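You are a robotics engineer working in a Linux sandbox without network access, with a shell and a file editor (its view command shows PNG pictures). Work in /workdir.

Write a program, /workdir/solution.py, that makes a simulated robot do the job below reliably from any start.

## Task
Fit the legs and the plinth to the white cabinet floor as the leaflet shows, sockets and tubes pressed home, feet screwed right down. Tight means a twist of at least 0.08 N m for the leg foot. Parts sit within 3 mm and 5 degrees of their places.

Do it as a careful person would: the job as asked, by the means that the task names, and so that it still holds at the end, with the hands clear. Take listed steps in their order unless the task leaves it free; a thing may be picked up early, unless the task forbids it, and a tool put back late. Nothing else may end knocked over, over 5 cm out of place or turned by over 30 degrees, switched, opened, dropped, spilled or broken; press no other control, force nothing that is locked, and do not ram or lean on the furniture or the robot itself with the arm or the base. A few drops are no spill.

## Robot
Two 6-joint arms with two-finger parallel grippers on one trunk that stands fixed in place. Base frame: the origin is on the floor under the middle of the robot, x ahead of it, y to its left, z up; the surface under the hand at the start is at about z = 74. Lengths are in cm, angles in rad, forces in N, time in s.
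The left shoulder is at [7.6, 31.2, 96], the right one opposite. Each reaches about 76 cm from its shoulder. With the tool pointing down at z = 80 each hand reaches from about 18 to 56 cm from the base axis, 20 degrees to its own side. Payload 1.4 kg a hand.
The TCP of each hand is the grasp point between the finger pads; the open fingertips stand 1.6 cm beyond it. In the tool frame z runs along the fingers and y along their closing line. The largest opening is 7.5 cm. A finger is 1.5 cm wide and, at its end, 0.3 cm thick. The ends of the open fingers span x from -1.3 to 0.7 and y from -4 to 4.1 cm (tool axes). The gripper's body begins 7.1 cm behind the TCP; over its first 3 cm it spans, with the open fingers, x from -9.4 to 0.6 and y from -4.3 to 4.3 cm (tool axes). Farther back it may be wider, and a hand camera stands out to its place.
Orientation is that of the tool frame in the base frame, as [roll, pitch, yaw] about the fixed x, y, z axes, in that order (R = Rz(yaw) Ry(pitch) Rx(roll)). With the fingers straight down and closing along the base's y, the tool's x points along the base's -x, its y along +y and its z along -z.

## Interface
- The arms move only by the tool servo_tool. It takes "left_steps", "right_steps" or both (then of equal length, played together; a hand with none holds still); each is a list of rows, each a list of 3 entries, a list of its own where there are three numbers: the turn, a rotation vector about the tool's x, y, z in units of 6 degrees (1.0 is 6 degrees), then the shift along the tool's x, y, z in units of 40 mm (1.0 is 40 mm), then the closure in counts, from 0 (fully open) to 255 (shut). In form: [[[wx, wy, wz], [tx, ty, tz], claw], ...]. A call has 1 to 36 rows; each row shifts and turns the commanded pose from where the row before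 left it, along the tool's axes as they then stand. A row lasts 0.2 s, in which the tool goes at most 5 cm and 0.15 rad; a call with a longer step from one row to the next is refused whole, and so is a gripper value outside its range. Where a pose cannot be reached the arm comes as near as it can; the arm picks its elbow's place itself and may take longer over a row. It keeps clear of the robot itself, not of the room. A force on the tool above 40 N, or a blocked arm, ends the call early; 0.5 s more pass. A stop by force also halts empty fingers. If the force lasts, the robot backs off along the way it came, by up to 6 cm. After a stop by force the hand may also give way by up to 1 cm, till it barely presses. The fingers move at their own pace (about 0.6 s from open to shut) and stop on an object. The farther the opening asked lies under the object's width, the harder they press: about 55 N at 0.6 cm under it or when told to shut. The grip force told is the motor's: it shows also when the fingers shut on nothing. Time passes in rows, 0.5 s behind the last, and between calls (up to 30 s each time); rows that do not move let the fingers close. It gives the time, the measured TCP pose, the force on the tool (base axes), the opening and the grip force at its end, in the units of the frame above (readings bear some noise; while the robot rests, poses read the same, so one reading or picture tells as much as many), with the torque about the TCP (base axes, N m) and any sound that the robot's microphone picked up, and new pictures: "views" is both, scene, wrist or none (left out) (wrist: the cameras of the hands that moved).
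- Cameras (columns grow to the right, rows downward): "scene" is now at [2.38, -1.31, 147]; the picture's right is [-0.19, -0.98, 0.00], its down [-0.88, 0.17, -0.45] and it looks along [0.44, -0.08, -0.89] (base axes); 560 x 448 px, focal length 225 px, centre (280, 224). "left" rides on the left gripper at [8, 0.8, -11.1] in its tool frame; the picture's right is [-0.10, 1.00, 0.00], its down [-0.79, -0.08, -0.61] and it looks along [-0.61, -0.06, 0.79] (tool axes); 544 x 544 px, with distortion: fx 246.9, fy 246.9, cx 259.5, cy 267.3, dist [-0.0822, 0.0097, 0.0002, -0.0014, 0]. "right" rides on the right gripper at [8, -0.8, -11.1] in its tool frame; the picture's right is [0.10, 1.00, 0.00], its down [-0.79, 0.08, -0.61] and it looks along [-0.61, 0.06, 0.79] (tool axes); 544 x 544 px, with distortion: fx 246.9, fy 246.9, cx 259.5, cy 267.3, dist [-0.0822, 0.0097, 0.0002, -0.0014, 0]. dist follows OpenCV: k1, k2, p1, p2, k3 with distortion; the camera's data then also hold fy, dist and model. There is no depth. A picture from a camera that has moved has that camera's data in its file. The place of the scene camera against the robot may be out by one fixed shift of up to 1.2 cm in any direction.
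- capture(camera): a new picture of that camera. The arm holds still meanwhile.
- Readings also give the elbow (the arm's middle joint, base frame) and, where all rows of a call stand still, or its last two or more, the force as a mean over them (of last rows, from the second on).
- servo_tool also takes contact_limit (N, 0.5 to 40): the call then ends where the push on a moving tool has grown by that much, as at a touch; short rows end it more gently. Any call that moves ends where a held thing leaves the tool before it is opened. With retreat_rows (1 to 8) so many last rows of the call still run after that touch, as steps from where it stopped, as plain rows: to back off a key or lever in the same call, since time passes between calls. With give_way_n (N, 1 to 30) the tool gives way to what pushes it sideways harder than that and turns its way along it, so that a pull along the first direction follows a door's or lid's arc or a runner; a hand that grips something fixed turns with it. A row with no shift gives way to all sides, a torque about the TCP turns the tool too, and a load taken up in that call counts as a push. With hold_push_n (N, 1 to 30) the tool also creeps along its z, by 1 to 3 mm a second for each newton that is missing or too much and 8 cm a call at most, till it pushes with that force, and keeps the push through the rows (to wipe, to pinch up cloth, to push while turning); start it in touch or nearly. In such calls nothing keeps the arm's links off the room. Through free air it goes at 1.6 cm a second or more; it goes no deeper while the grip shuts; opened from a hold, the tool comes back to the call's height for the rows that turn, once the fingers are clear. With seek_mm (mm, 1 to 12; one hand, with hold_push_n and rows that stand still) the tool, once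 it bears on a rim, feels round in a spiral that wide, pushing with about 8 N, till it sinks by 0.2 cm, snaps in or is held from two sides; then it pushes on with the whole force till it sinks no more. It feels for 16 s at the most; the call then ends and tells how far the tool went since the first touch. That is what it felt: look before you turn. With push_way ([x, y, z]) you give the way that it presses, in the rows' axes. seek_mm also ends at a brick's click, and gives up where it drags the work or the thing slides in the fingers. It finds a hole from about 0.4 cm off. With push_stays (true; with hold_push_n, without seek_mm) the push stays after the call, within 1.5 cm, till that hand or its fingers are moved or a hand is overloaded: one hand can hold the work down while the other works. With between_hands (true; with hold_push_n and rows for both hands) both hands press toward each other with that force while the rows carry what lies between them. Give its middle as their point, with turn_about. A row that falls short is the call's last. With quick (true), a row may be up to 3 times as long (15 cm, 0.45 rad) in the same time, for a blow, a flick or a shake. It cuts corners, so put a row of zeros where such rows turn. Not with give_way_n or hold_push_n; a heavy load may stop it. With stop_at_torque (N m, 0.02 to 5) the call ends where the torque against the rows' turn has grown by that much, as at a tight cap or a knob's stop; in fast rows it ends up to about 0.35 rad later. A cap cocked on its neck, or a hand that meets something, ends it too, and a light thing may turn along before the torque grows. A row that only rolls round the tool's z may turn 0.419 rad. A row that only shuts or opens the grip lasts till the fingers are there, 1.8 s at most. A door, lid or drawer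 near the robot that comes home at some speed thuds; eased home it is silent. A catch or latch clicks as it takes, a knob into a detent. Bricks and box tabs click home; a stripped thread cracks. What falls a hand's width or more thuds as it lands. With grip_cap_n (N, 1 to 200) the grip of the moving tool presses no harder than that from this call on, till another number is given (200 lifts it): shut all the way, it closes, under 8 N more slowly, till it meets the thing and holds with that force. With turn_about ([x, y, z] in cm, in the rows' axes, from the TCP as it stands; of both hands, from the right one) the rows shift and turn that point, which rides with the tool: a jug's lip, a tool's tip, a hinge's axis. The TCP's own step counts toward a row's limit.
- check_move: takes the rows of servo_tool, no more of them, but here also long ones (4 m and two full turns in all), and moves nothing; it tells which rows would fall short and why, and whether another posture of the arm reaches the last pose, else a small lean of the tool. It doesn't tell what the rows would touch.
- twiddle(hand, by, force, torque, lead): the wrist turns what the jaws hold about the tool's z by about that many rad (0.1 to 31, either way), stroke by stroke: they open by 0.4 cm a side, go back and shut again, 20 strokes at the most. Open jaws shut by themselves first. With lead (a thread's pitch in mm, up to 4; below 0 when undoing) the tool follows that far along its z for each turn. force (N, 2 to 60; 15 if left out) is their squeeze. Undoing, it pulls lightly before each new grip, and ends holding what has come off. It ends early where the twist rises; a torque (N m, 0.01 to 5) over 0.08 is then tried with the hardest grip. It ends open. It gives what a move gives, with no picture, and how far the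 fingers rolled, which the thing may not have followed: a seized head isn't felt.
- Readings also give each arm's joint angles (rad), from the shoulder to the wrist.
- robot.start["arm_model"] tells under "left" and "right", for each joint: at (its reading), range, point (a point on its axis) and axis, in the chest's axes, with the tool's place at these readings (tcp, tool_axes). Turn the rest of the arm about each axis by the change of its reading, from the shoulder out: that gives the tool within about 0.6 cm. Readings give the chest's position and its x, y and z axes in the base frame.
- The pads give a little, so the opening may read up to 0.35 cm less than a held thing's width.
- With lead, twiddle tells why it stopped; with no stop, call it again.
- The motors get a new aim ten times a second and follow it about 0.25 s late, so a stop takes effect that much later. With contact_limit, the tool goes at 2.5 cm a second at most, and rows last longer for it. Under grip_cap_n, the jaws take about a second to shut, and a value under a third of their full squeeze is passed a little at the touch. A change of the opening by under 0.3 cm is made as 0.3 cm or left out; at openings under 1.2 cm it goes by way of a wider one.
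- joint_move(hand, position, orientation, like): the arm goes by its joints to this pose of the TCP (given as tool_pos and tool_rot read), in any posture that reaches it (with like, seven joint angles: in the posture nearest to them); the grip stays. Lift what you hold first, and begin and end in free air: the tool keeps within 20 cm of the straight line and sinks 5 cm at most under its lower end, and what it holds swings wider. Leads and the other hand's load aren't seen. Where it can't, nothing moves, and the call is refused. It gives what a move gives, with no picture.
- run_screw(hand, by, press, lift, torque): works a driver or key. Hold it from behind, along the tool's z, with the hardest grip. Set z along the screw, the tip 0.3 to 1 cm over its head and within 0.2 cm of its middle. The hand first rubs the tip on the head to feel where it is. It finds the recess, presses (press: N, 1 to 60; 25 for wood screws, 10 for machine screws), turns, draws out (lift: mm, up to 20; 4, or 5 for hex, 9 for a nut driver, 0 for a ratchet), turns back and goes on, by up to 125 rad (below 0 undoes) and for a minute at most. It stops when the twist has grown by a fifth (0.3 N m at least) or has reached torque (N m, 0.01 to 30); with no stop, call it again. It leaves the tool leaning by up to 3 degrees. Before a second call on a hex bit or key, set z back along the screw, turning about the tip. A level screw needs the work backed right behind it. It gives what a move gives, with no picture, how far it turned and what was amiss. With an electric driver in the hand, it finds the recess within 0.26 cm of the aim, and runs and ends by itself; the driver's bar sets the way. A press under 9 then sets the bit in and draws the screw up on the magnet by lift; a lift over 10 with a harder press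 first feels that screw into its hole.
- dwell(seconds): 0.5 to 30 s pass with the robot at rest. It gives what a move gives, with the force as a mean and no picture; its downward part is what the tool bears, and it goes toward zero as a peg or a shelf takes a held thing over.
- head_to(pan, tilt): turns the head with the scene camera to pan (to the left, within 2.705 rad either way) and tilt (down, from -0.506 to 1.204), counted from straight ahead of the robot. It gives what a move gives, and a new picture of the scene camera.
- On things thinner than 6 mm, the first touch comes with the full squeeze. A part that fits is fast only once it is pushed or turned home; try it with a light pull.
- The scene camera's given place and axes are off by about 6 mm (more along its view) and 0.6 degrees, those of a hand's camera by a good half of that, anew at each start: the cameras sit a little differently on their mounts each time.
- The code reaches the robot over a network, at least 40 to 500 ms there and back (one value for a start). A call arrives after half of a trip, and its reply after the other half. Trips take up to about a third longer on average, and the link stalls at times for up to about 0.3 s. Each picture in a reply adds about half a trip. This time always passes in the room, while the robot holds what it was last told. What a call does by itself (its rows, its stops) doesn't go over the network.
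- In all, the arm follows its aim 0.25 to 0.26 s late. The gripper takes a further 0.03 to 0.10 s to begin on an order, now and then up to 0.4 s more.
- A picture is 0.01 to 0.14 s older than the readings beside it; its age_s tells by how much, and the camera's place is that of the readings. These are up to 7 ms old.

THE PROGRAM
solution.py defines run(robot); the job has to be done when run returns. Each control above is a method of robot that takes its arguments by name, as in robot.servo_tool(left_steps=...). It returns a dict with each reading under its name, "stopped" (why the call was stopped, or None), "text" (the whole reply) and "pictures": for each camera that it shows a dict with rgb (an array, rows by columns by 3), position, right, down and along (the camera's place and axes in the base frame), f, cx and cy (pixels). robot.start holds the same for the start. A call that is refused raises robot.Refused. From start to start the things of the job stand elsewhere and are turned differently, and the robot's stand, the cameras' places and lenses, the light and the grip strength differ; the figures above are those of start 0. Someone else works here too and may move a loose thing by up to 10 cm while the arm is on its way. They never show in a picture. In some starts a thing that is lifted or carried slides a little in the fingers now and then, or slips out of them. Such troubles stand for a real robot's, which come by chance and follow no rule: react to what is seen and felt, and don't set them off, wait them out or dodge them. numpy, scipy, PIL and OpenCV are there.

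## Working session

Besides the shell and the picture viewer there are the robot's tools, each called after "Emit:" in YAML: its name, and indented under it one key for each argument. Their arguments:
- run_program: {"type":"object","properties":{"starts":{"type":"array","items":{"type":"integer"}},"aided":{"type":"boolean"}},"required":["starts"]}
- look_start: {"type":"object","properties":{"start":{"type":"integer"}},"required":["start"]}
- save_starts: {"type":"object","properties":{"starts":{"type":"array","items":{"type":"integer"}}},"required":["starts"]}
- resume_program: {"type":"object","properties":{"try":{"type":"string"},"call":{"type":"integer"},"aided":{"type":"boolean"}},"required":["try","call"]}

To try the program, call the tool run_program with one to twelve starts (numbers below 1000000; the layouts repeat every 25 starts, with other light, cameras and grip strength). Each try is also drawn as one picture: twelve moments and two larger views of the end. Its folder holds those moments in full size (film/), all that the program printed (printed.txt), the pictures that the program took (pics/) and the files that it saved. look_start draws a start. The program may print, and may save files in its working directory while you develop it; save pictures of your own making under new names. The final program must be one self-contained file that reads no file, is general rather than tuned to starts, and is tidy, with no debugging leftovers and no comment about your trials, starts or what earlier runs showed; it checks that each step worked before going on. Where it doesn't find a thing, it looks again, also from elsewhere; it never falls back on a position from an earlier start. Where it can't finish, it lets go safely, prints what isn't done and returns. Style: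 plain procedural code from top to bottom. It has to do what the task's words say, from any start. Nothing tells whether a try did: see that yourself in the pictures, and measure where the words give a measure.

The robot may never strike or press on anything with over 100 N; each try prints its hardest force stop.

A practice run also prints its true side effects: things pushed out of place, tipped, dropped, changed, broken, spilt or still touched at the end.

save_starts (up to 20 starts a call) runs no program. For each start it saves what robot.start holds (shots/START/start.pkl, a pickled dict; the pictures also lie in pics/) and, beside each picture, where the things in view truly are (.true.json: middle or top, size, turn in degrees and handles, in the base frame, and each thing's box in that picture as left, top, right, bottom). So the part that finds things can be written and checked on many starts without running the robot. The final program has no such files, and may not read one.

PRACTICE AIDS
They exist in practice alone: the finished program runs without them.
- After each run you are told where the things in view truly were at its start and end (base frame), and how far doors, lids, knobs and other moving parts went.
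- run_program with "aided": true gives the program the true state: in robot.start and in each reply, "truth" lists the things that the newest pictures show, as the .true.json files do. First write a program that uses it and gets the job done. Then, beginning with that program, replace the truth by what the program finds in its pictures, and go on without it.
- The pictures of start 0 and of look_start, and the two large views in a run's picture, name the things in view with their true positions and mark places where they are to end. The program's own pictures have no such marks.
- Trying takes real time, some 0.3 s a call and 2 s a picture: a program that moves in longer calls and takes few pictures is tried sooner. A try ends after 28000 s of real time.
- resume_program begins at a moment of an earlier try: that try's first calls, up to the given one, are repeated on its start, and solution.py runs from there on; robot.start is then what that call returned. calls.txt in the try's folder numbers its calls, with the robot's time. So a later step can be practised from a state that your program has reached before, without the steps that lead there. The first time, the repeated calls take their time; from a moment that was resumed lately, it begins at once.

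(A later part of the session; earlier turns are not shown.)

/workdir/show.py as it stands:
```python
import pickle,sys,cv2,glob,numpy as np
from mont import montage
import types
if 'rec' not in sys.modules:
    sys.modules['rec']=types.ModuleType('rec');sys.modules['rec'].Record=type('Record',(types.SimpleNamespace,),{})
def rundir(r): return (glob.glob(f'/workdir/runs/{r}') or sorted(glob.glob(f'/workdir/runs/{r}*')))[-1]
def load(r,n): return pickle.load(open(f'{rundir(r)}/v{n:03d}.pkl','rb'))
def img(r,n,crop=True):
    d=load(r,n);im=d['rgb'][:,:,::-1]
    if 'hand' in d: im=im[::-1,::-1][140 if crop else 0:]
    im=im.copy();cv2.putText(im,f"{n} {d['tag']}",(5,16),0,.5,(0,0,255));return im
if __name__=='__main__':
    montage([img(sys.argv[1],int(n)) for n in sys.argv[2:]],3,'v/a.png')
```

View /workdir/v/a.png

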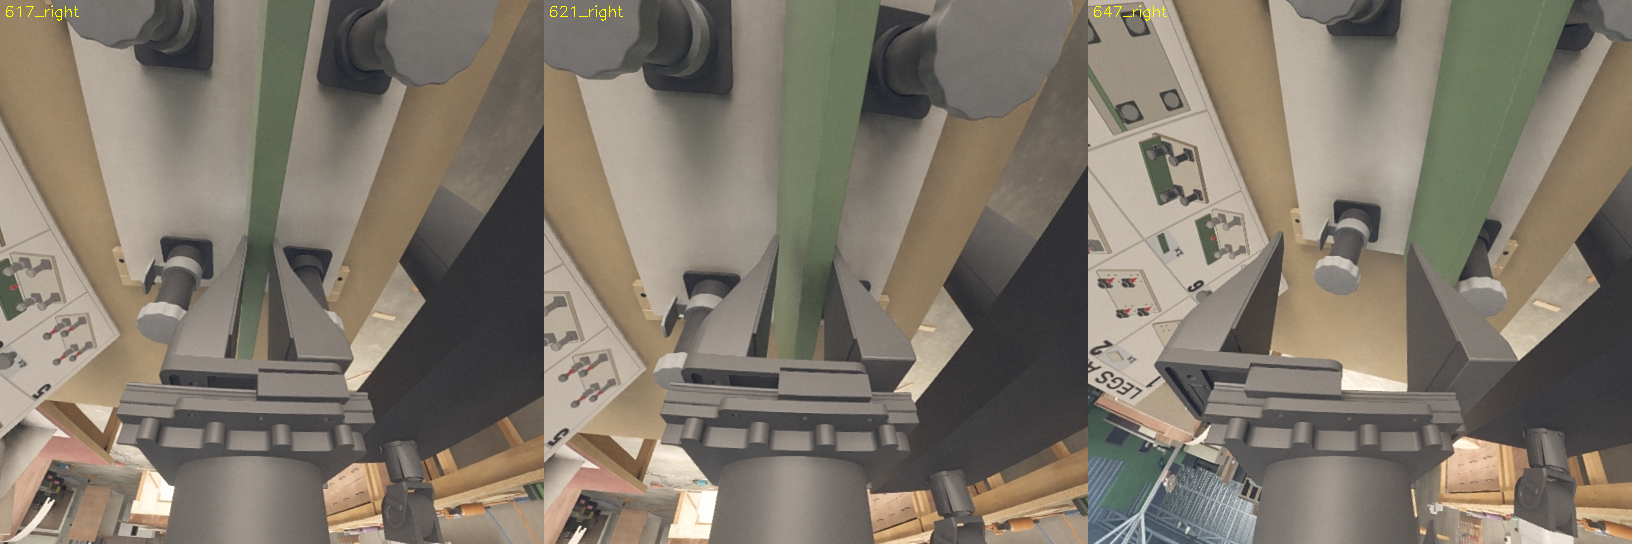

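```bash
cd /workdir && cat src/i_look.py && cat src/f_fit.py
```

```text
# ---------------------------------------------------------------- looking round

def aimed(arm, place, slant=0, sideways=0, roll=0):
    """A tool pose at a place; the fingers slant away from the shoulder (degrees)."""
    out = np.asarray(place) - spot(arm.shoulder)
    return (shift(place) @ turn(Z, np.arctan2(out[..., 1], out[..., 0])) @ turn(Y, -slant * DEG)
            @ turn(X, sideways * DEG) @ turn(Z, roll * DEG) @ DOWN)


def mask_arms(view):
    """Mark the pixels that the arms cover, but for the one that bears the camera."""
    for arm in job.arms:
        if arm is not view.arm:
            points, radii = arm_balls(arm, arm.q[None], arm.opening, bool(arm.load))
            depths = apply(inv(view.pose), points[0])[:, 2]
            for pixel, radius, depth in zip(project(view, points[0]), radii, depths):
                if depth > 5:
                    cv2.circle(view.free, pixel.astype(int).tolist(), int((radius + 2) * view.lens[0, 0] / depth), 0, -1)
    return view


def scene_view():
    for arm in job.arms:
        park(arm)
    picture = job.robot.capture(camera="scene")["pictures"]["scene"]
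    return chart(mask_arms(make_view(picture, job.base @ given_camera(picture))))


def find_work_frame():
    for arm in job.arms:
        follow(arm, swing_path(arm.q, rest_posture(arm)), rest=0)
    for pan, tilt in [(-0.1, 1.05), (0.3, 0.9), (-0.5, 0.9), (0, 1.2)]:
        job.robot.head_to(pan=pan, tilt=tilt)
        job.robot.dwell(seconds=0.5)
        picture = job.robot.capture(camera="scene")["pictures"]["scene"]
        floor = find_floor(make_view(picture, given_camera(picture)))
        if floor is not None:
            job.base = inv(floor)
            for arm in job.arms:
                arm.shoulder = job.base @ arm.root
            return
    raise Setback("the cabinet floor is not in sight")


def calibrate_arm(arm):
    """Look at the floor's holes from several sides, to learn where the hand truly is."""
    side, views = arm.side, []
    for place, slant, sideways, roll in [
            ([-2, 4 * side, 22], 10, 0, 0), ([-4, 0, 16], 20, 15 * side, 60 * side),
            ([-4, 0, 16], 20, -15 * side, -60 * side), ([-4, 6 * side, 14], 40, 0, 0),
            ([0, 0, 26], 5, 0, 0), ([0, -4 * side, 20], 15, 0, 30), ([-2, 0, 18], 15, 0, -30)]:
        inward, more = unit((spot(arm.shoulder) - place) * [1, 1, 0]), np.arange(20)
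        postures = posture(arm, aimed(arm, place + np.outer(more, inward), slant + 2 * more, sideways, roll))
        postures = postures[postures[:, 2] > STRETCHED + 0.15]
        if len(postures) and len(views) < 4:
            follow(arm, swing_path(arm.q, postures[0]), picture=True)
            view = hand_view(arm)
            if view.holes >= SURE_HOLES:
                views.append(chart(mask_arms(view)))
    follow(arm, swing_path(arm.q, raised(arm, arm.q, 22, 4)), rest=0)
    follow(arm, swing_path(arm.q, rest_posture(arm)), rest=0)
    if len(views) < 2:
        raise Setback(f"the {arm.name} hand's camera does not find the floor's holes")
    return views


def outlooks(arm):
    """Postures, new ones each time and clear of all that is known, from which the hand's camera sees the table."""
    bearing, out, height, slant, roll = job.dice.uniform([-1.1, 24, 8, -20, -80], [1.1, 68, 25, 45, 80], (4000, 5)).T
    places = np.c_[spot(arm.shoulder)[:2] + np.c_[np.cos(bearing), np.sin(bearing)] * out[:, None], height]
    postures = posture(arm, aimed(arm, places, slant, 0, roll), 0.2)
    postures = postures[postures[:, 2] > STRETCHED]
    return postures[arm_gaps(arm, postures, 7.5, job.things + job.bench).min(0) > 3]


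def sight_worth(view, pose, points, normals, near):
    """How well a camera at a pose sees small faces that should be seen from this near."""
    way = spot(pose) - points
    facing = np.sum(unit(way) * normals, 1)
    worth = np.clip((1.4 * facing - 0.4) * (near / norm(way, axis=1)) ** 2, 0, 0.6)
    return worth * (sample(view.free, project(view, points + 2 * np.array([X, -X, Y, -Y])[:, None], pose)).min(0) > 0.99)


def look_at(points, normals, near, views, most):
    """Add views from the hands till the points are seen well, each from two sides."""
    def seen(view, pose):
        stand_in = Record(**{**vars(view), "pose": pose})
        return sight_worth(view, pose, points, normals, near) * in_sight(stand_in, points, small)

    small = [thing for thing in job.things if thing.kind is not PLINTH and thing.seat is None]
    need = np.maximum(1 - sum(seen(view, view.pose) for view in views), np.zeros(len(points)))
    options = [Record(arm=arm, q=q, pose=tool_pose(arm, q) @ arm.mount, checked=False)
               for arm in job.arms if not arm.load for q in outlooks(arm)]
    worth = np.array([sight_worth(option.arm.sample_view, option.pose, points, normals, near) for option in options])
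    eyes, chosen = np.array([spot(option.pose) for option in options]), []
    while len(chosen) < most:
        gains = np.minimum(worth, need) @ need
        best = options[gains.argmax()]
        if gains.max() < 0.1 + 0.008 * len(points):
            break
        if best.checked:
            chosen.append(best)
            need = np.maximum(need - worth[gains.argmax()], 0)
            worth[norm(eyes - spot(best.pose), axis=1) < 7] = 0
        else:
            best.checked = True
            worth[gains.argmax()] = seen(best.arm.sample_view, best.pose)
    for option in sorted(chosen, key=lambda option: (option.arm.side, -option.arm.side * option.q[0])):
        ready_fingers(option.arm, 7.5)
        travel(option.arm, tool_pose(option.arm, option.q), picture=True)
        views.append(chart(mask_arms(hand_view(option.arm))))


def table_in_reach():
    grid = MAP[::15, ::15][job.table_top[::15, ::15]] + 0.5 * Z
    in_reach = np.min([norm(grid - spot(arm.shoulder), axis=1) for arm in job.arms], 0) < 80
    return grid[in_reach & (grid[:, 0] < 32) & (abs(grid[:, 1]) < 58)]


def survey(views, centre=(0, 0, 0), radius=np.inf):
    """Find the loose parts round a place anew, with a closer look at what is in doubt."""
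    def within(points):
        return norm((points - centre)[..., :2], axis=-1) < radius

    grid = table_in_reach()
    look_at(grid[within(grid)], Z, min(2 * radius, 32), views, 9)
    stale = [thing for kind in SMALL_PARTS for thing in loose(kind) if within(middle(thing))]
    job.things = [thing for thing in job.things if thing not in stale]
    kept = loose(TUBE)
    faces = [(place, Z) for place in find_parts(views, job.table_top & widened(within(MAP), 2), strict=True)]
    region = np.any([norm(MAP - place, axis=2) < 5 for place, _ in faces], 0)
    for tube in (tube for tube in loose(TUBE) if tube not in kept):
        judge_mouth(tube, views)
        if tube.mouth < 1:
            ends = [(spot(tube.pose), -tube.pose[:3, 2]), (spot(tube.pose, TUBE.height * Z), tube.pose[:3, 2])]
            faces.append(max(ends, key=lambda end: end[1] @ (Z - X)))
    if faces:
        print('  closer', np.array(faces)[:, 0].round().astype(int).tolist())  #D
        known, count = loose(TUBE), len(views)
        look_at(*np.swapaxes(faces, 0, 1), 18, views, 7)
        find_parts(views, region)
        for tube in loose(TUBE):
            judge_mouth(tube, views[count:] if tube in known else views)
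    survey_note()  #D


def missing(kind):
    return sum(thing.kind is kind for thing in job.things) < kind.count


def loose(kind):
    return [thing for thing in job.things if thing.kind is kind and thing.seat is None]


def note_plinth(views):
    """Note anew where the plinth stands, if these views show it."""
    known, job.things = job.things, []
    pose = find_plinth(views)
    job.things = known if pose is None else [make_thing(PLINTH, pose)]


def first_look():
    job.things, job.bench = [], []
    find_work_frame()
    views = [scene_view()]
    dump(views[0])  #D
    for arm in job.arms:
        views += calibrate_arm(arm)
        arm.sample_view = Record(**{key: vars(views[-1])[key] for key in ("free", "lens", "dist")})
    find_bench(views)
    note_plinth(views)
    look_at(table_in_reach(), Z, 32, views, 9)
    note_plinth(views)
    job.bench += [make_thing(RACK, plinth.pose) for plinth in job.things]
    survey(views)


def cover(view, thing):
    """How well a thing's silhouette is filled with a part's colours, from -1 to 1."""
    signs = part_signs(view, [thing])[silhouette(view, thing.kind.shape, thing.pose) > 0]
    return signs.sum() / (abs(signs).sum() + 10)


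def close_look(arm, thing):
    """Set a loose part's pose right from above, unless it is hidden. Tells whether all is about as it was planned."""
    view = chart(hand_view(arm))
    if thing.kind is not PLINTH and in_sight(view, apply(thing.pose, thing.kind.edges[:, :3]), [thing]).mean() < 0.25:
        print('  hidden')  #D
        return True
    tilts = 4 * (thing.kind is FOOT)
    pose, share = fit(view, thing.kind, thing.pose, spread([0.35, 0.35, 0.01], [tilts, tilts, 6]), [thing])
    change, thing.pose = step_to(thing.pose, pose), pose
    print(f'  close v{DEV.n - 1} {share:.2f} cover {cover(view, thing):.2f} cal {view.holes} {view.share:.2f} {view.chi:.0f}', mmdeg(change), versus(thing.kind, pose))  #D
    if share < (0.35 if thing.kind is PLINTH else np.interp(cover(view, thing), [-1, 0.3, 0.7, 0.9], [0.75, 0.35, 0.35, 0.25])):
        job.things.remove(thing)
        raise Setback(f"the {thing.kind.name} is not where it was")
    known = len(job.things)
    find_parts([view], norm(MAP - middle(thing), axis=2) < 9, strict=True)
    turned = thing.kind is TUBE and judge_mouth(thing, [view])
    return len(job.things) == known and not turned and norm(change[:3]) < 0.8 and norm(change[3:]) < 7 * DEG


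def look_in_hand(arm):
    """See how the load sits in the fingers: about as it was taken, slid down a little, or otherwise."""
    view, kind = hand_view(arm), arm.load.kind
    pose = view.tool @ arm.grip
    tool_axes, own_axes = (np.kron(np.eye(2), T[:3, :3].T) for T in (view.tool, pose))
    snug, slack = (np.r_[spread(shifts, turns) @ tool_axes, spread([0, 0, 0.02 * kind.height], [0, 0, spin]) @ own_axes]
                   for shifts, turns, spin in [([0.09, 0.06, 0.09], [0.7, 0.5, 0.7], 3), ([0.35, 0.06, 0.35], [2, 6, 2], 6)])
    fits = [fit(view, kind, shift(-sunk * Z) @ pose, steps, [arm.load]) for sunk, steps in [(0, snug), (0.5, 1.3 * snug), (0, slack)]]
    print(f'  in hand v{DEV.n - 1} cal {view.holes} {view.share:.2f} {view.chi:.0f}', *('%.2f' % f[1] for f in fits), *((mmdeg(step_to(pose, f[0])), versus(kind, f[0])) for f in [fits[np.argmax(np.array([f[1] for f in fits]) - [0, 0.06, 0.18])]]))  #D
    pose, share = fits[np.argmax(np.array([share for _, share in fits]) - [0, 0.06, 0.18])]
    if share > 0.3:
        arm.grip, arm.load.pose = inv(view.tool) @ pose, pose
        if pose[2, 2] > 0.9 and upside_down(arm.load, [view]):
            arm.grip = arm.grip @ END_FOR_END
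            raise Setback("the leg tube is upside down")


# ---------------------------------------------------------------- fitting shapes to pictures

def in_sight(view, points, ignore=()):
    """Which points lie in the picture, with neither the hand nor a known thing before them."""
    clear = sample(view.free, project(view, points)[None])[0] > 0.99
    eye = spot(view.pose)
    for thing in job.things + job.bench + [arm.load for arm in job.arms if arm.load]:
        if thing not in ignore and clear.any():
            into = inv(thing.pose)
            if norm(np.cross(unit(points - eye), middle(thing) - eye), axis=1).min() < thing.kind.size:
                clear &= ~blocked(thing.kind.shape, apply(into, points + 0.15 * unit(eye - points)), spot(into, eye))
    return clear


def darker(view, points, others):
    """How much darker (as a logarithm) points look than others; zero where they are hidden."""
    clear = in_sight(view, points) & in_sight(view, others)
    if clear.sum() < 3:
        return 0.0
    light = np.median(colours_at(view, project(view, np.array([points[clear], others[clear]]))).mean(2), 1)
    return np.log((light[1] + 1) / (light[0] + 1))


def contrast(change, level):
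    """How surely a change of colour per pixel is an edge, from 0 to 1."""
    power = np.mean(change ** 2, -1)
    return power / (power + (0.8 + 0.012 * level.mean(-1)) ** 2)


def edge_peaks(view, pixels, normals, reach):
    """Offsets and strengths of the picture's edges along each normal."""
    offsets = np.arange(-reach - 1, reach + 2)
    colours = colours_at(view, pixels[:, None] + offsets[:, None] * normals[:, None])
    along = normals[:, None, ::-1] * [1.2, -1.2]
    for sign in (-1, 1):
        colours += colours_at(view, pixels[:, None] + offsets[:, None] * normals[:, None] + sign * along)
    change = np.gradient(colours / 3, axis=1)
    size = norm(change, axis=2)
    before, here, after = size[:, :-2], size[:, 1:-1], size[:, 2:]
    fine = np.clip((after - before) / (2 * np.maximum(2 * here - before - after, 1e-6)), -0.5, 0.5)
    strength = contrast(change, colours / 3)[:, 1:-1] * (here >= before) * (here > after)
    return offsets[1:-1] + fine, strength


def spread(shifts, degrees):
    """The steps by which a pose may be off, along and about the work frame's axes."""
    sizes = np.r_[shifts, np.array(degrees) * DEG]
    return np.diag(sizes)[sizes > 0]


def seen_edges(view, kind, pose, ignore=()):
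    """Points, directions and weights (7) of a part's edges in a view; its contour counts most."""
    eye = spot(inv(pose), spot(view.pose))
    edges = outline(kind, eye)
    edges = edges[in_sight(view, apply(pose, edges[:, :3]), ignore)]
    points, ways = edges[:, :3], edges[:, 3:]
    across = np.cross(ways, unit(eye - points))
    inner = np.all([blocked(kind.shape, 3 * (points + side * unit(across)) - 2 * eye, eye) for side in (-0.03, 0.03)], 0)
    return np.c_[apply(pose, points), ways @ pose[:3, :3].T, kind.gap * norm(across, axis=1) * np.where(inner, 0.3, 1)]


def align(view, edges, pivot, spread, sharpness=0.7):
    """Move edges onto those of a picture. The rows of spread are the steps by which they may be off.

    Gives the amount of each step, the share of the edges that were found, and the amounts' information.
    """
    amounts, points, weights = np.zeros(len(spread)), edges[:, :3] - pivot, edges[:, 6]
    if weights.sum() < 2:
        return amounts, 0.0, np.eye(len(spread))
    for stage in range(3):
        pixels, rates = jacobian(lambda a: project(view, apply(nudged(shift(pivot), a @ spread), points)), amounts)
        along = project(view, apply(nudged(shift(pivot), amounts @ spread), points + 0.01 * edges[:, 3:6])) - pixels
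        normals = unit(along)[:, ::-1] * [1, -1]
        slope = np.einsum("na,nak->nk", normals, rates)
        reach = int(np.clip(2.5 * norm(slope, axis=1).max(), 4, 40)) if stage == 0 else 5
        offsets, strength = edge_peaks(view, pixels, normals, reach)
        blur = max(1.3, sharpness, reach / 10)
        steps = np.zeros((1, len(spread)))
        if stage == 0:
            field = cv2.GaussianBlur(strength, (0, 1), blur) * blur * 2.5
            trials = np.random.default_rng(0).normal(size=(1500, len(spread))) * np.linspace(0, 1.3, 1500)[:, None] ** 0.4
            columns = np.clip(np.rint(trials @ slope.T).astype(int) + reach, 0, 2 * reach)
            merit = np.minimum(field, 1)[np.arange(len(edges)), columns] @ weights - 0.1 * np.sum(trials ** 2, 1)
            steps = np.r_[steps, trials[np.argsort(-merit)[:6]]]
        for width in np.geomspace(blur, sharpness, 6):
            miss = offsets - (steps @ slope.T)[..., None]
            pull = strength * np.exp(-0.5 * (miss / width) ** 2)
            share = pull / (pull.sum(2, keepdims=True) + 0.15) * weights[:, None] * 2 / sharpness ** 2
            known = np.einsum("sn,na,nb->sab", share.sum(2), slope, slope) + np.eye(len(spread))
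            wanted = np.sum(share * offsets, 2) @ slope - amounts
            steps = np.linalg.solve(known, wanted[..., None])[..., 0]
        found = pull.max(2) @ weights
        best = np.argmax(found - 0.1 * np.sum((amounts + steps) ** 2, 1))
        amounts = amounts + steps[best]
    return amounts, found[best] / weights.sum(), known[best]


def fit(view, kind, pose, spread, ignore=()):
    """Fit a part to a picture; gives its pose and the share of its edges that were found."""
    sharpness = np.hypot(0.7, kind.rough * view.lens[0, 0] / norm(spot(pose) - spot(view.pose)))
    amounts, share, _ = align(view, seen_edges(view, kind, pose, ignore), spot(pose), spread, sharpness)
    return nudged(pose, amounts @ spread), share
```

```bash
cd /workdir && cat lg.sh; cat rp.py; cat off.py; ls runs/050_start141 | head -20; wc -l runs/050_start141/printed.txt; grep -n "HOVER =\|HOVER,.*=\|^HOVER" src/*.py; cat build.py; ls exp | tr '\n' ' '
```

```text
#!/bin/bash
# lg.sh RUN from to : log lines between calls
awk -v a=$2 -v b=$3 '$1>=a && $1<=b' runs/$1/log.txt | sed -E 's/ +/ /g; s/-0\.0\b/0/g; s/\b0\.0\b/0/g; s/; the commanded.*//; s/Setback with/SB/' | cut -c1-${W:-170} | grep -vE "${X:-^$}"
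# rebuild calibration + views from a production run's pictures
exec(open('off.py').read())
def picture_of(f):
    j=json.load(open(f[:-3]+'json')); j['rgb']=cv2.imread(f)[:,:,::-1].copy(); return j
def pics(run,a,b):
    L=[(int(f.split('/')[-1].split('_')[0]),f.split('_')[-1][:-4],f) for f in glob.glob(f'runs/{run}/pics/*t.png')]
    return sorted(x for x in L if a<=x[0]<=b)
def view_of(hand,f,opening=7.5):
    arm=[a for a in job.arms if a.name==hand][0]; p=picture_of(f)
    arm.motor=joint_angles(inv(arm.root)@given_camera(p)@inv(arm.mount)); arm.command=arm.motor.copy(); arm.way=np.zeros(6)
    arm.q=true_angles(arm,arm.errors); arm.opening=opening; arm.reply={'pictures':{hand:p}}
    return _hand_view(arm)
def begin(run,start,F,upto=60):
    st=pickle.load(open(f'shots/{start}/start.pkl','rb'))
    vars(job).update(robot=Record(start=st),things=[],bench=[],whites={},heard='',squeeze=200,rakings=0,leeway=.4,dice=np.random.default_rng(0))
    job.arms=[make_arm('left',1),make_arm('right',-1)]; job.base=shift(-np.r_[F,74])
    for arm in job.arms: arm.shoulder=job.base@arm.root
    for n,h,f in pics(run,1,upto): v=view_of(h,f); print(n,h[0],v.holes,end='; ')
    print()
def all_fitted():
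    job.things=[]
    for kind in SMALL_PARTS:
        for leg in range(kind.count):
            t=make_thing(kind,seats(kind,leg)[0]); t.seat=leg; t.fast=True; job.things.append(t)
import build,pickle,json,time,sys,glob
from show import load,rundir,img,montage
import builtins
exec(build.source(['exp/dev.py'],True));print=builtins.print
job.bench=[];job.leeway=0.4;np.set_printoptions(precision=2,suppress=True,linewidth=200)
def getview(r,n,state=True):
    d=load(r,n);K=d['lens'];v=make_view(dict(rgb=d['rgb'],f=K[0,0],cx=K[0,2],cy=K[1,2],dist=d['dist']),d['pose']);v.d=d;v.n=n
    if state:
        vars(job).update(d['job']);DEV.F=d['F'];DEV.truth=d['truth'];rekind()
        for t in DEV.truth: DEV.all[t['name'], tuple(t['centre'])] = t
    if 'hand' in d: v.arm=[a for a in d['job']['arms'] if a.name==d['hand']][0];v.tool=d['tool'];v.holes=d['holes'];v.share=v.chi=0;'mask_hand' in globals() and mask_hand(v)
    return v
def zoom(v,c,half=3.5,N=400,gamma=.7):
    o=spot(v.pose);z=unit(np.array(c,float)-o);x=unit(np.cross(z,Z+1e-3*X));y=np.cross(z,x)
    w=SimpleNamespace(pose=frame(x,y,z,o),dist=np.zeros(5));f=N/2/half*norm(c-o);w.lens=np.array([[f,0,N/2],[0,f,N/2],[0,0,1]])
    g=(np.arange(N)-N/2)/f;P=o+10*(z+g[None,:,None]*x+g[:,None,None]*y)
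    im=cv2.remap(v.rgb,project(v,P).astype(np.float32),None,cv2.INTER_CUBIC);lo,hi=np.percentile(im,[.5,99.9])
    w.im=np.ascontiguousarray((np.clip((im-lo*.9)/(hi-lo*.9),0,1)**gamma*255).astype(np.uint8)[:,:,::-1]);return w
def dots(w,P,col=(0,0,255)):
    for u in project(w,np.array(P,float).reshape(-1,3)): cv2.circle(w.im,tuple((np.clip(u,-1e4,1e4)*16).astype(int).tolist()),12,col,-1,cv2.LINE_AA,4)
def ortho(v,z,x0,x1,y0,y1,ppc,grid=5):
    xs=np.arange(x1,x0,-1/ppc);ys=np.arange(y1,y0,-1/ppc)
    im=sample(v.rgb,project(v,plane_grid(xs,ys,z)));im=np.ascontiguousarray(((im/255).clip(0,1)**.75*255).astype(np.uint8)[:,:,::-1])
    for x in np.arange(np.ceil(x0/grid)*grid,x1,grid):
        cv2.putText(im,'%g'%x,(0,int((x1-x)*ppc)+4),0,.35,(255,0,0))
        for y in np.arange(np.ceil(y0/grid)*grid,y1,grid): cv2.circle(im,(int(round((y1-y)*ppc)),int(round((x1-x)*ppc))),1,(0,0,255),-1)
    for y in np.arange(np.ceil(y0/grid)*grid,y1,grid): cv2.putText(im,'%g'%y,(int((y1-y)*ppc)-10,10),0,.35,(255,0,0))
    return im

def draw(w,kind,T,col=(0,0,255)): dots(w,apply(T,outline(kind,spot(inv(T),spot(w.pose)))[:,:3]),col)

def gettrace(r):
    f=open(rundir(r)+'/trace.pk','rb');L=[]
    while True:
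        try: L.append(SimpleNamespace(**pickle.load(f)))
        except EOFError: return L

def alltraces(pat):
    for d in sorted(glob.glob(f'/workdir/runs/{pat}/trace.pk')):
        f=open(d,'rb');T=[]
        while True:
            try: T.append(SimpleNamespace(**pickle.load(f)))
            except Exception: break
        yield d.split('/')[-2],T

def desync(t):
    J=joint_rates(t.motor); tau=-(np.array(t.force)@J[:3]/100+np.array(t.moment)@J[3:])
    return t.commands[-1]-t.motor-tau/STIFFNESS
calls.txt
film
film.png
log.txt
mouth.txt
pics
printed.txt
solution.py
trace.pk
v000.pkl
v001.pkl
v002.pkl
v003.pkl
v004.pkl
v005.pkl
v006.pkl
v007.pkl
v008.pkl
v009.pkl
v010.pkl
0 runs/050_start141/printed.txt
src/h_plan.py:132:HOVER = 4.0
src/j_hand.py:41:    follow(arm, upward_path(arm, HOVER, Z + backward), rest=0)
import sys,glob,re
def source(extra=(),debug=False):
    s=''.join(open(f).read() for f in sorted(glob.glob('/workdir/src/*.py')))
    if not debug: s=re.sub(r'(?m)^.*#D\n','',s)
    return s+''.join(open(f).read() for f in extra)
if __name__=='__main__':
    extra=(['exp/dev.py']+[a for a in sys.argv[1:] if a!='dev']) if len(sys.argv)>1 else []
    s=source(extra,bool(extra)); compile(s,'solution.py','exec'); open('solution.py','w').write(s); print(s.count('\n'),'lines')
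base0.py base1.py boot.py dev.py e1.py e10.py e11.py e12.py e13.py e14.py e2.py e20.py e21.py e22.py e23.py e24.py e25.py e26.py e27.py e28.py e3.py e4.py e5.py e6.py e7.py e8.py e9.py man.py man2.py 
```

```bash
cd /workdir && grep -n "SET\|stroke\|Setback\|take " runs/050_start141/printed.txt | cut -c1-170
```

```text
(no output)
```

```bash
cd /workdir && grep -n "SET\|stroke\|Setback" runs/050_start141/log.txt | sed -E 's/ +/ /g' | cut -c1-170; cat exp/dev.py
```

```text
10: 53 188 SET leg socket 0 fast True v20 0.81 [0.7 0.0 -1.2 | -0.1 0.8 -0.1] <-0.0 0.0 -0.3 y90 t0/0>
19: 73 235 SET leg socket 1 fast True v23 0.80 [0.3 -0.4 -0.4 | 0.5 0.2 0.3] <-0.0 0.0 -0.3 y90 t0/0>
27: 90 280 SET leg socket 2 fast False v26 0.79 [0.6 0.4 0.9 | 1.0 -1.3 -0.2] <1.0 1.0 -1.2 y-180 t2/0>
31: 107 316 SET leg socket 2 fast True v27 0.82 [0.0 0.2 0.8 | -0.9 -0.2 0.2] <0.0 0.0 -0.3 y-180 t1/0>
40: 124 357 SET leg socket 3 fast False v30 0.87 [-0.0 -0.5 2.6 | -0.5 0.0 0.0] <0.0 -1.0 -3.2 y180 t1/0>
45: 136 381 SET leg socket 3 fast True v31 0.87 [-0.5 -0.1 -0.4 | 0.9 -0.1 -0.0] <0.0 0.0 -0.3 y180 t0/0>
61: 174 476 SET leg tube 0 fast True v36 0.64 [-0.1 -0.3 -0.6 | -0.2 -0.1 -0.1] <-0.0 0.0 -0.0 y130 t0/0>
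78: 208 562 SET leg tube 1 fast False v42 0.84 [-0.3 -0.3 2.1 | 2.1 2.6 0.0] <-0.0 0.0 -1.0 y140 t0/0>
79: 211 567 SET leg tube 1 fast False v43 0.90 [0.4 -0.7 1.0 | 0.2 -0.0 0.1] <-0.0 0.0 -1.0 y140 t0/0>
84: 218 580 SET leg tube 1 fast True v44 0.85 [-0.1 -0.3 0.3 | 0.3 0.2 0.1] <1.0 -1.0 -0.0 y142 t0/0>
99: 250 660 SET leg tube 2 fast True v49 0.43 [0.0 0.0 0.3 | 0.1 0.2 0.0] <1.0 -1.0 -0.0 y-95 t0/0>
100: 250 660 Setback with leg tube 3: the leg tube does not sit on its seat
101: 256 676 SET leg tube 2 fast True v51 0.77 [1.2 -0.3 4.5 | -0.1 6.6 0.7] <-6.0 0.0 -5.0 y-95 t6/0>
121: 307 815 SET leg tube 3 fast True v62 0.90 [0.2 0.2 -0.5 | 0.2 -0.3 0.0] <0.0 0.0 -0.0 y-73 t0/0>
135: 331 872 SET plinth clip 0 fast True v65 0.72 [-0.4 -0.1 -0.6 | -0.8 0.2 4.5] <0.5 0.0 -0.0 y-89 t0/0>
174: 423 1097 SET plinth clip 1 fast True v84 0.74 [-0.3 -0.4 -0.4 | -0.5 0.0 2.3] <0.5 0.0 -0.0 y-89 t0/0>
181: 437 1129 SET leg foot 0 fast False v87 0.75 [-0.1 0.2 11.9 | -0.2 -0.3 0.1] <-0.0 0.0 -13.0 y-98 t0/0>
182: 437 1129 stroke right slant 40 span 110
207: 545 1430 SET leg foot 1 fast False v107 0.74 [-0.9 0.0 12.8 | -0.4 0.1 0.1] <-0.0 -1.0 -13.0 y129 t0/0>
208: 545 1430 stroke right slant 45 span 70
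266: 770 1924 Setback with leg foot 3: the leg foot does not go onto its seat
268: 782 1959 SET leg foot 2 fast False v140 0.26 [0.1 1.1 10.0 | -1.7 0.4 -0.3] <-134.0 -1.0 -2.0 y-98 t2/0>
304: 892 2158 Setback with leg foot 3: the leg foot does not go onto its seat
306: 903 2185 SET leg foot 2 fast False v151 0.29 [-1.6 0.7 -1.0 | -1.9 -3.6 -0.2] <-7.0 -105.0 66.0 y-124 t58/0>
316: 929 2239 SET leg foot 2 fast False v154 0.79 [1.6 -0.7 13.7 | -1.6 1.0 -0.0] <-2.0 0.0 -13.0 y120 t1/0>
317: 929 2239 stroke right slant 20 span 190
333: 993 2449 SET leg foot 3 fast False v166 0.72 [0.3 0.4 13.9 | -0.4 0.7 0.2] <-1.0 0.0 -13.0 y-60 t0/0>
334: 993 2449 stroke right slant 25 span 140
365:1107 2792 Setback with plinth board 1: exercise 1

# ======== dev harness
import pickle, time, os, sys, types
sys.modules['rec'] = types.ModuleType('rec'); sys.modules['rec'].Record = Record; Record.__module__ = 'rec'
np.set_printoptions(precision=2, suppress=True, linewidth=200)
DEV = SimpleNamespace(all={}, stats=[], n=0, tag='', truth=[], F=None, clock=0, calls=0, pics=False, limit=1500, setbacks=0, most=9)
class Spy:
    def __init__(s, r):
        s.r = r; s.start = r.start; s.Refused = r.Refused; s.note(r.start)
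    def note(s, out):
        if 'clock' in out: DEV.clock = out['clock']
        if out.get('truth') is not None:
            DEV.truth = out['truth']
            for t in DEV.truth: DEV.all[t['name'], tuple(t['centre'])] = t
            for t in DEV.truth:
                if DEV.F is None and t['name'] == 'plinth board': DEV.F = np.array([t['centre'][0] + .5, t['centre'][1] + 41.6, 74])
    def __getattr__(s, k):
        f = getattr(s.r, k)
        def g(**kw):
            DEV.calls += 1
            if DEV.calls > DEV.limit or DEV.setbacks > DEV.most: raise RuntimeError('dev limit')
            out = f(**kw); s.note(out)
            for key in out:
                if 'sound' in key or 'heard' in key: out[key] in ('snap',None) or print(f'      {key}: {out[key]}')
            return out
        return g
def truth(name):
    return [(np.array(t['centre']) - DEV.F, t['yaw'], t['tilt']) for t in DEV.truth if name in t['name']]
def near_truth(name, p):
    L = truth(name)
    return min(L, key=lambda t: norm(t[0] - p)) if L else None
class Light(pickle.Pickler):
    def reducer_override(s, o):
        if isinstance(o, Record) and hasattr(o, 'edges') and o.name != 'table': return Record, (), dict(name=o.name)
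        return NotImplemented
def dump(view):
    d = dict(rgb=view.rgb.astype(np.uint8), pose=view.pose, lens=view.lens, dist=view.dist, tag=DEV.tag, truth=DEV.truth, F=DEV.F, call=DEV.calls)
    if view.arm: d.update(hand=view.arm.name, tool=view.tool, opening=view.arm.opening, holes=view.holes)
    d['job'] = {k: v for k, v in vars(job).items() if k != 'robot'}
    keep = [a.reply for a in job.arms]
    for a in job.arms: a.reply = {k: v for k, v in a.reply.items() if k != 'pictures'}
    for a in job.arms:
        if hasattr(a, 'sample_view'): a.sample_view.free = a.sample_view.free.astype(np.uint8)
    Light(open(f'v{DEV.n:03d}.pkl', 'wb')).dump(d); view.n = DEV.n; DEV.n += 1
    for a, r in zip(job.arms, keep): a.reply = r
_hand_view = hand_view
def hand_view(arm):
    v = _hand_view(arm); dump(v); return v
import builtins
_log = []
def print(*a):
    DEV.setbacks += str(a[0]).startswith('Setback') if a else 0
    if not _log: _log.append(open('log.txt', 'w'))
    builtins.print(f'{DEV.calls:4d} {DEV.clock:4.0f}', *a, file=_log[0], flush=True)
def restore(robot, run, n):
    import glob
    d = pickle.load(open(sorted(glob.glob(f'/workdir/runs/{run}*'))[-1] + f'/v{n:03d}.pkl', 'rb'))
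    DEV.F = d['F']; DEV.calls = d['call']; DEV.n = n + 1
    job.leeway = 0.4; vars(job).update(d['job']); job.robot = Spy(robot)
    return rekind()
def rekind():
    kinds = {k.name: k for k in globals().values() if isinstance(k, SimpleNamespace) and hasattr(k, 'edges') and hasattr(k, 'name')}
    for t in job.things + job.bench + [a.load for a in job.arms if a.load]: t.kind = kinds.get(t.kind.name, t.kind); t.balked = getattr(t, 'balked', 0.0)
    return job.arms
KINDS = {k.name: k for k in (SOCKET, TUBE, CLIP, FOOT, PLINTH)}
def true_thing(t, F):
    k = KINDS[t['name']]; c = np.array(t['centre']) - F; yaw = t['yaw']; tilt = t['tilt']
    if k is TUBE and tilt > 45: yaw += 180
    if k is CLIP: yaw += 90
    if k is PLINTH: yaw += 90
    return make_thing(k, shift(c) @ turn(Z, yaw * DEG) @ turn(Y, (tilt if tilt > 8 else 0) * DEG) @ shift(-k.middle))
def true_bench(F):
    return [make_thing(k, np.eye(4)) for k in (make_kind('table',[box((-22,48),(-65,65),(-3,0))],gap=4), FLOOR, STOPS)] + [make_thing(TRUNK, shift(-F)),make_thing(BLOCK,shift([-8,-28.5,0])),make_thing(RACK,shift([-.5,-41.15,0])@turn(Z,-90*DEG))]
def true_goals(kind, leg):
    if kind is PLINTH: return shift([8.6, 0, kind.home])[None]
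    return shift(LEGS[leg] + kind.home * Z) @ turn(Z, np.arange(kind.symmetry) * 2 * np.pi / kind.symmetry)
def mmdeg(d): return '[%s | %s]' % (' '.join('%.1f' % x for x in d[:3] * 10), ' '.join('%.1f' % x for x in d[3:] / DEG))
def versus(kind, P):
    c = spot(P, kind.middle); t = near_truth(kind.name, c) if DEV.F is not None else None
    return '' if t is None else '<%s y%.0f t%.0f/%.0f>' % (' '.join('%.1f' % x for x in (c - t[0]) * 10), t[1], t[2], lean(P) / DEG)
def guess_note(found, peak, best, others, strict):
    c = spot(best.pose, best.kind.middle)
    if not DEV.all: return
    t = min(DEV.all.values(), key=lambda t: norm(t['centre'] - DEV.F - c)); d = c - t['centre'] + DEV.F
    good = t['name'] == best.kind.name and norm(d) < 1 and (abs(lean(best.pose) / DEG - t['tilt']) < 20 or best.kind is TUBE)
    DEV.stats.append((good, best.kind.name, best.merit, best.edges, best.area, others[0].merit))
    if good != found and (found or not strict): print('   guess BAD', found, c.round(), t['name'], t['tilt'], d.round(1), 'pk%.2f' % peak, ' | '.join('%s%.0f %.0f/%.0f e%.0f' % (g.kind.name.split()[1], lean(g.pose) / DEG, g.merit, g.area, g.edges) for g in [best] + others[:2]))
def true_mouth(P):
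    c = spot(P, TUBE.middle); L = [t for t in DEV.all.values() if t['name'] == 'leg tube']
    if not L: return 0
    t = min(L, key=lambda t: norm(t['centre'] - DEV.F - c))
    return np.sign(true_thing(t, DEV.F).pose[:3, 2] @ P[:3, 2])
def mouth_note(view, pose):
    u, f, d = view.uneven; del view.uneven
    open('mouth.txt', 'a').write('%d %.3f %.2f %.0f %d %.0f %.0f\n' % (true_mouth(pose) * np.sign(f), u, abs(f), d, getattr(view, 'n', -1), *spot(pose, TUBE.middle)[:2]))
def survey_note():
    print('SURVEY v%d' % (DEV.n - 1), [len(loose(k)) for k in SMALL_PARTS + [PLINTH]], 'mouth', np.array([t.mouth * (true_mouth(t.pose) or 1) for t in loose(TUBE)]), [(b.kind.name[:3], *spot(b.pose)[:2].round().tolist()) for b in job.bench[4:]], job.bench[0].kind.low[:2])
_tr = []
def trace(arm, rows):
    if not _tr: _tr.append(open('trace.pk', 'wb'))
    r = arm.reply
    pickle.dump(dict(call=DEV.calls, t=DEV.clock, hand=arm.name, commands=np.array([q for _, _, q in rows]), claw=arm.claw, motor=arm.motor, q=arm.q, effort=arm.effort, lag=arm.lag, tool=tool_pose(arm), opening=arm.opening, text=r['text'], force=r[arm.name + '_force'], moment=r[arm.name + '_moment'], grip=r[arm.name + '_grip_force'], truth=r.get('truth'), by=[f.name for f in __import__('traceback').extract_stack()[-7:-2]]), _tr[0]); _tr[0].flush()
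def plinth_note(plinth, pose):
    print('    bear', spot(pose), mmdeg(step_to(pose, plinth.pose)), [a.opening for a in job.arms], [a.reply[a.name + '_force'][1] for a in job.arms])
def route_note(arm, goal, detour, best, opening):
    if len(detour) > 2:
        th = job.things + job.bench; s = ''
        if best[1] is not None:
            g = arm_gaps(arm, best[1], opening, th, bool(arm.load)); p = spot(tool_pose(arm, best[1]))
            w = np.minimum(*(g[:, [e]] + 0.2 * norm(p - p[e], axis=1) for e in (0, -1))); d = g - np.minimum(w - .2, 2); i, j = np.unravel_index(d.argmin(), d.shape)
            s = '%s gap %.1f at %d/%d' % (th[i].kind.name, g[i, j], j, len(p))
        print('  DETOUR', arm.name, '%.1f' % best[0], s, spot(tool_pose(arm)).round(), spot(tool_pose(arm, goal)).round(), arm.q.round(1), goal.round(1))
def stop_note(reply, count):
    print('    STOP', count, ' '.join(l for l in reply['text'].split('\n') if 'stopped' in l or 'reach' in l).replace('; the commanded pose is now the measured one', '').replace('approached as far as the arm can', '')[:130])
_run = run
def run(robot):
    try: _run(robot)
    except Exception: print(__import__('traceback').format_exc()[-1500:])
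```

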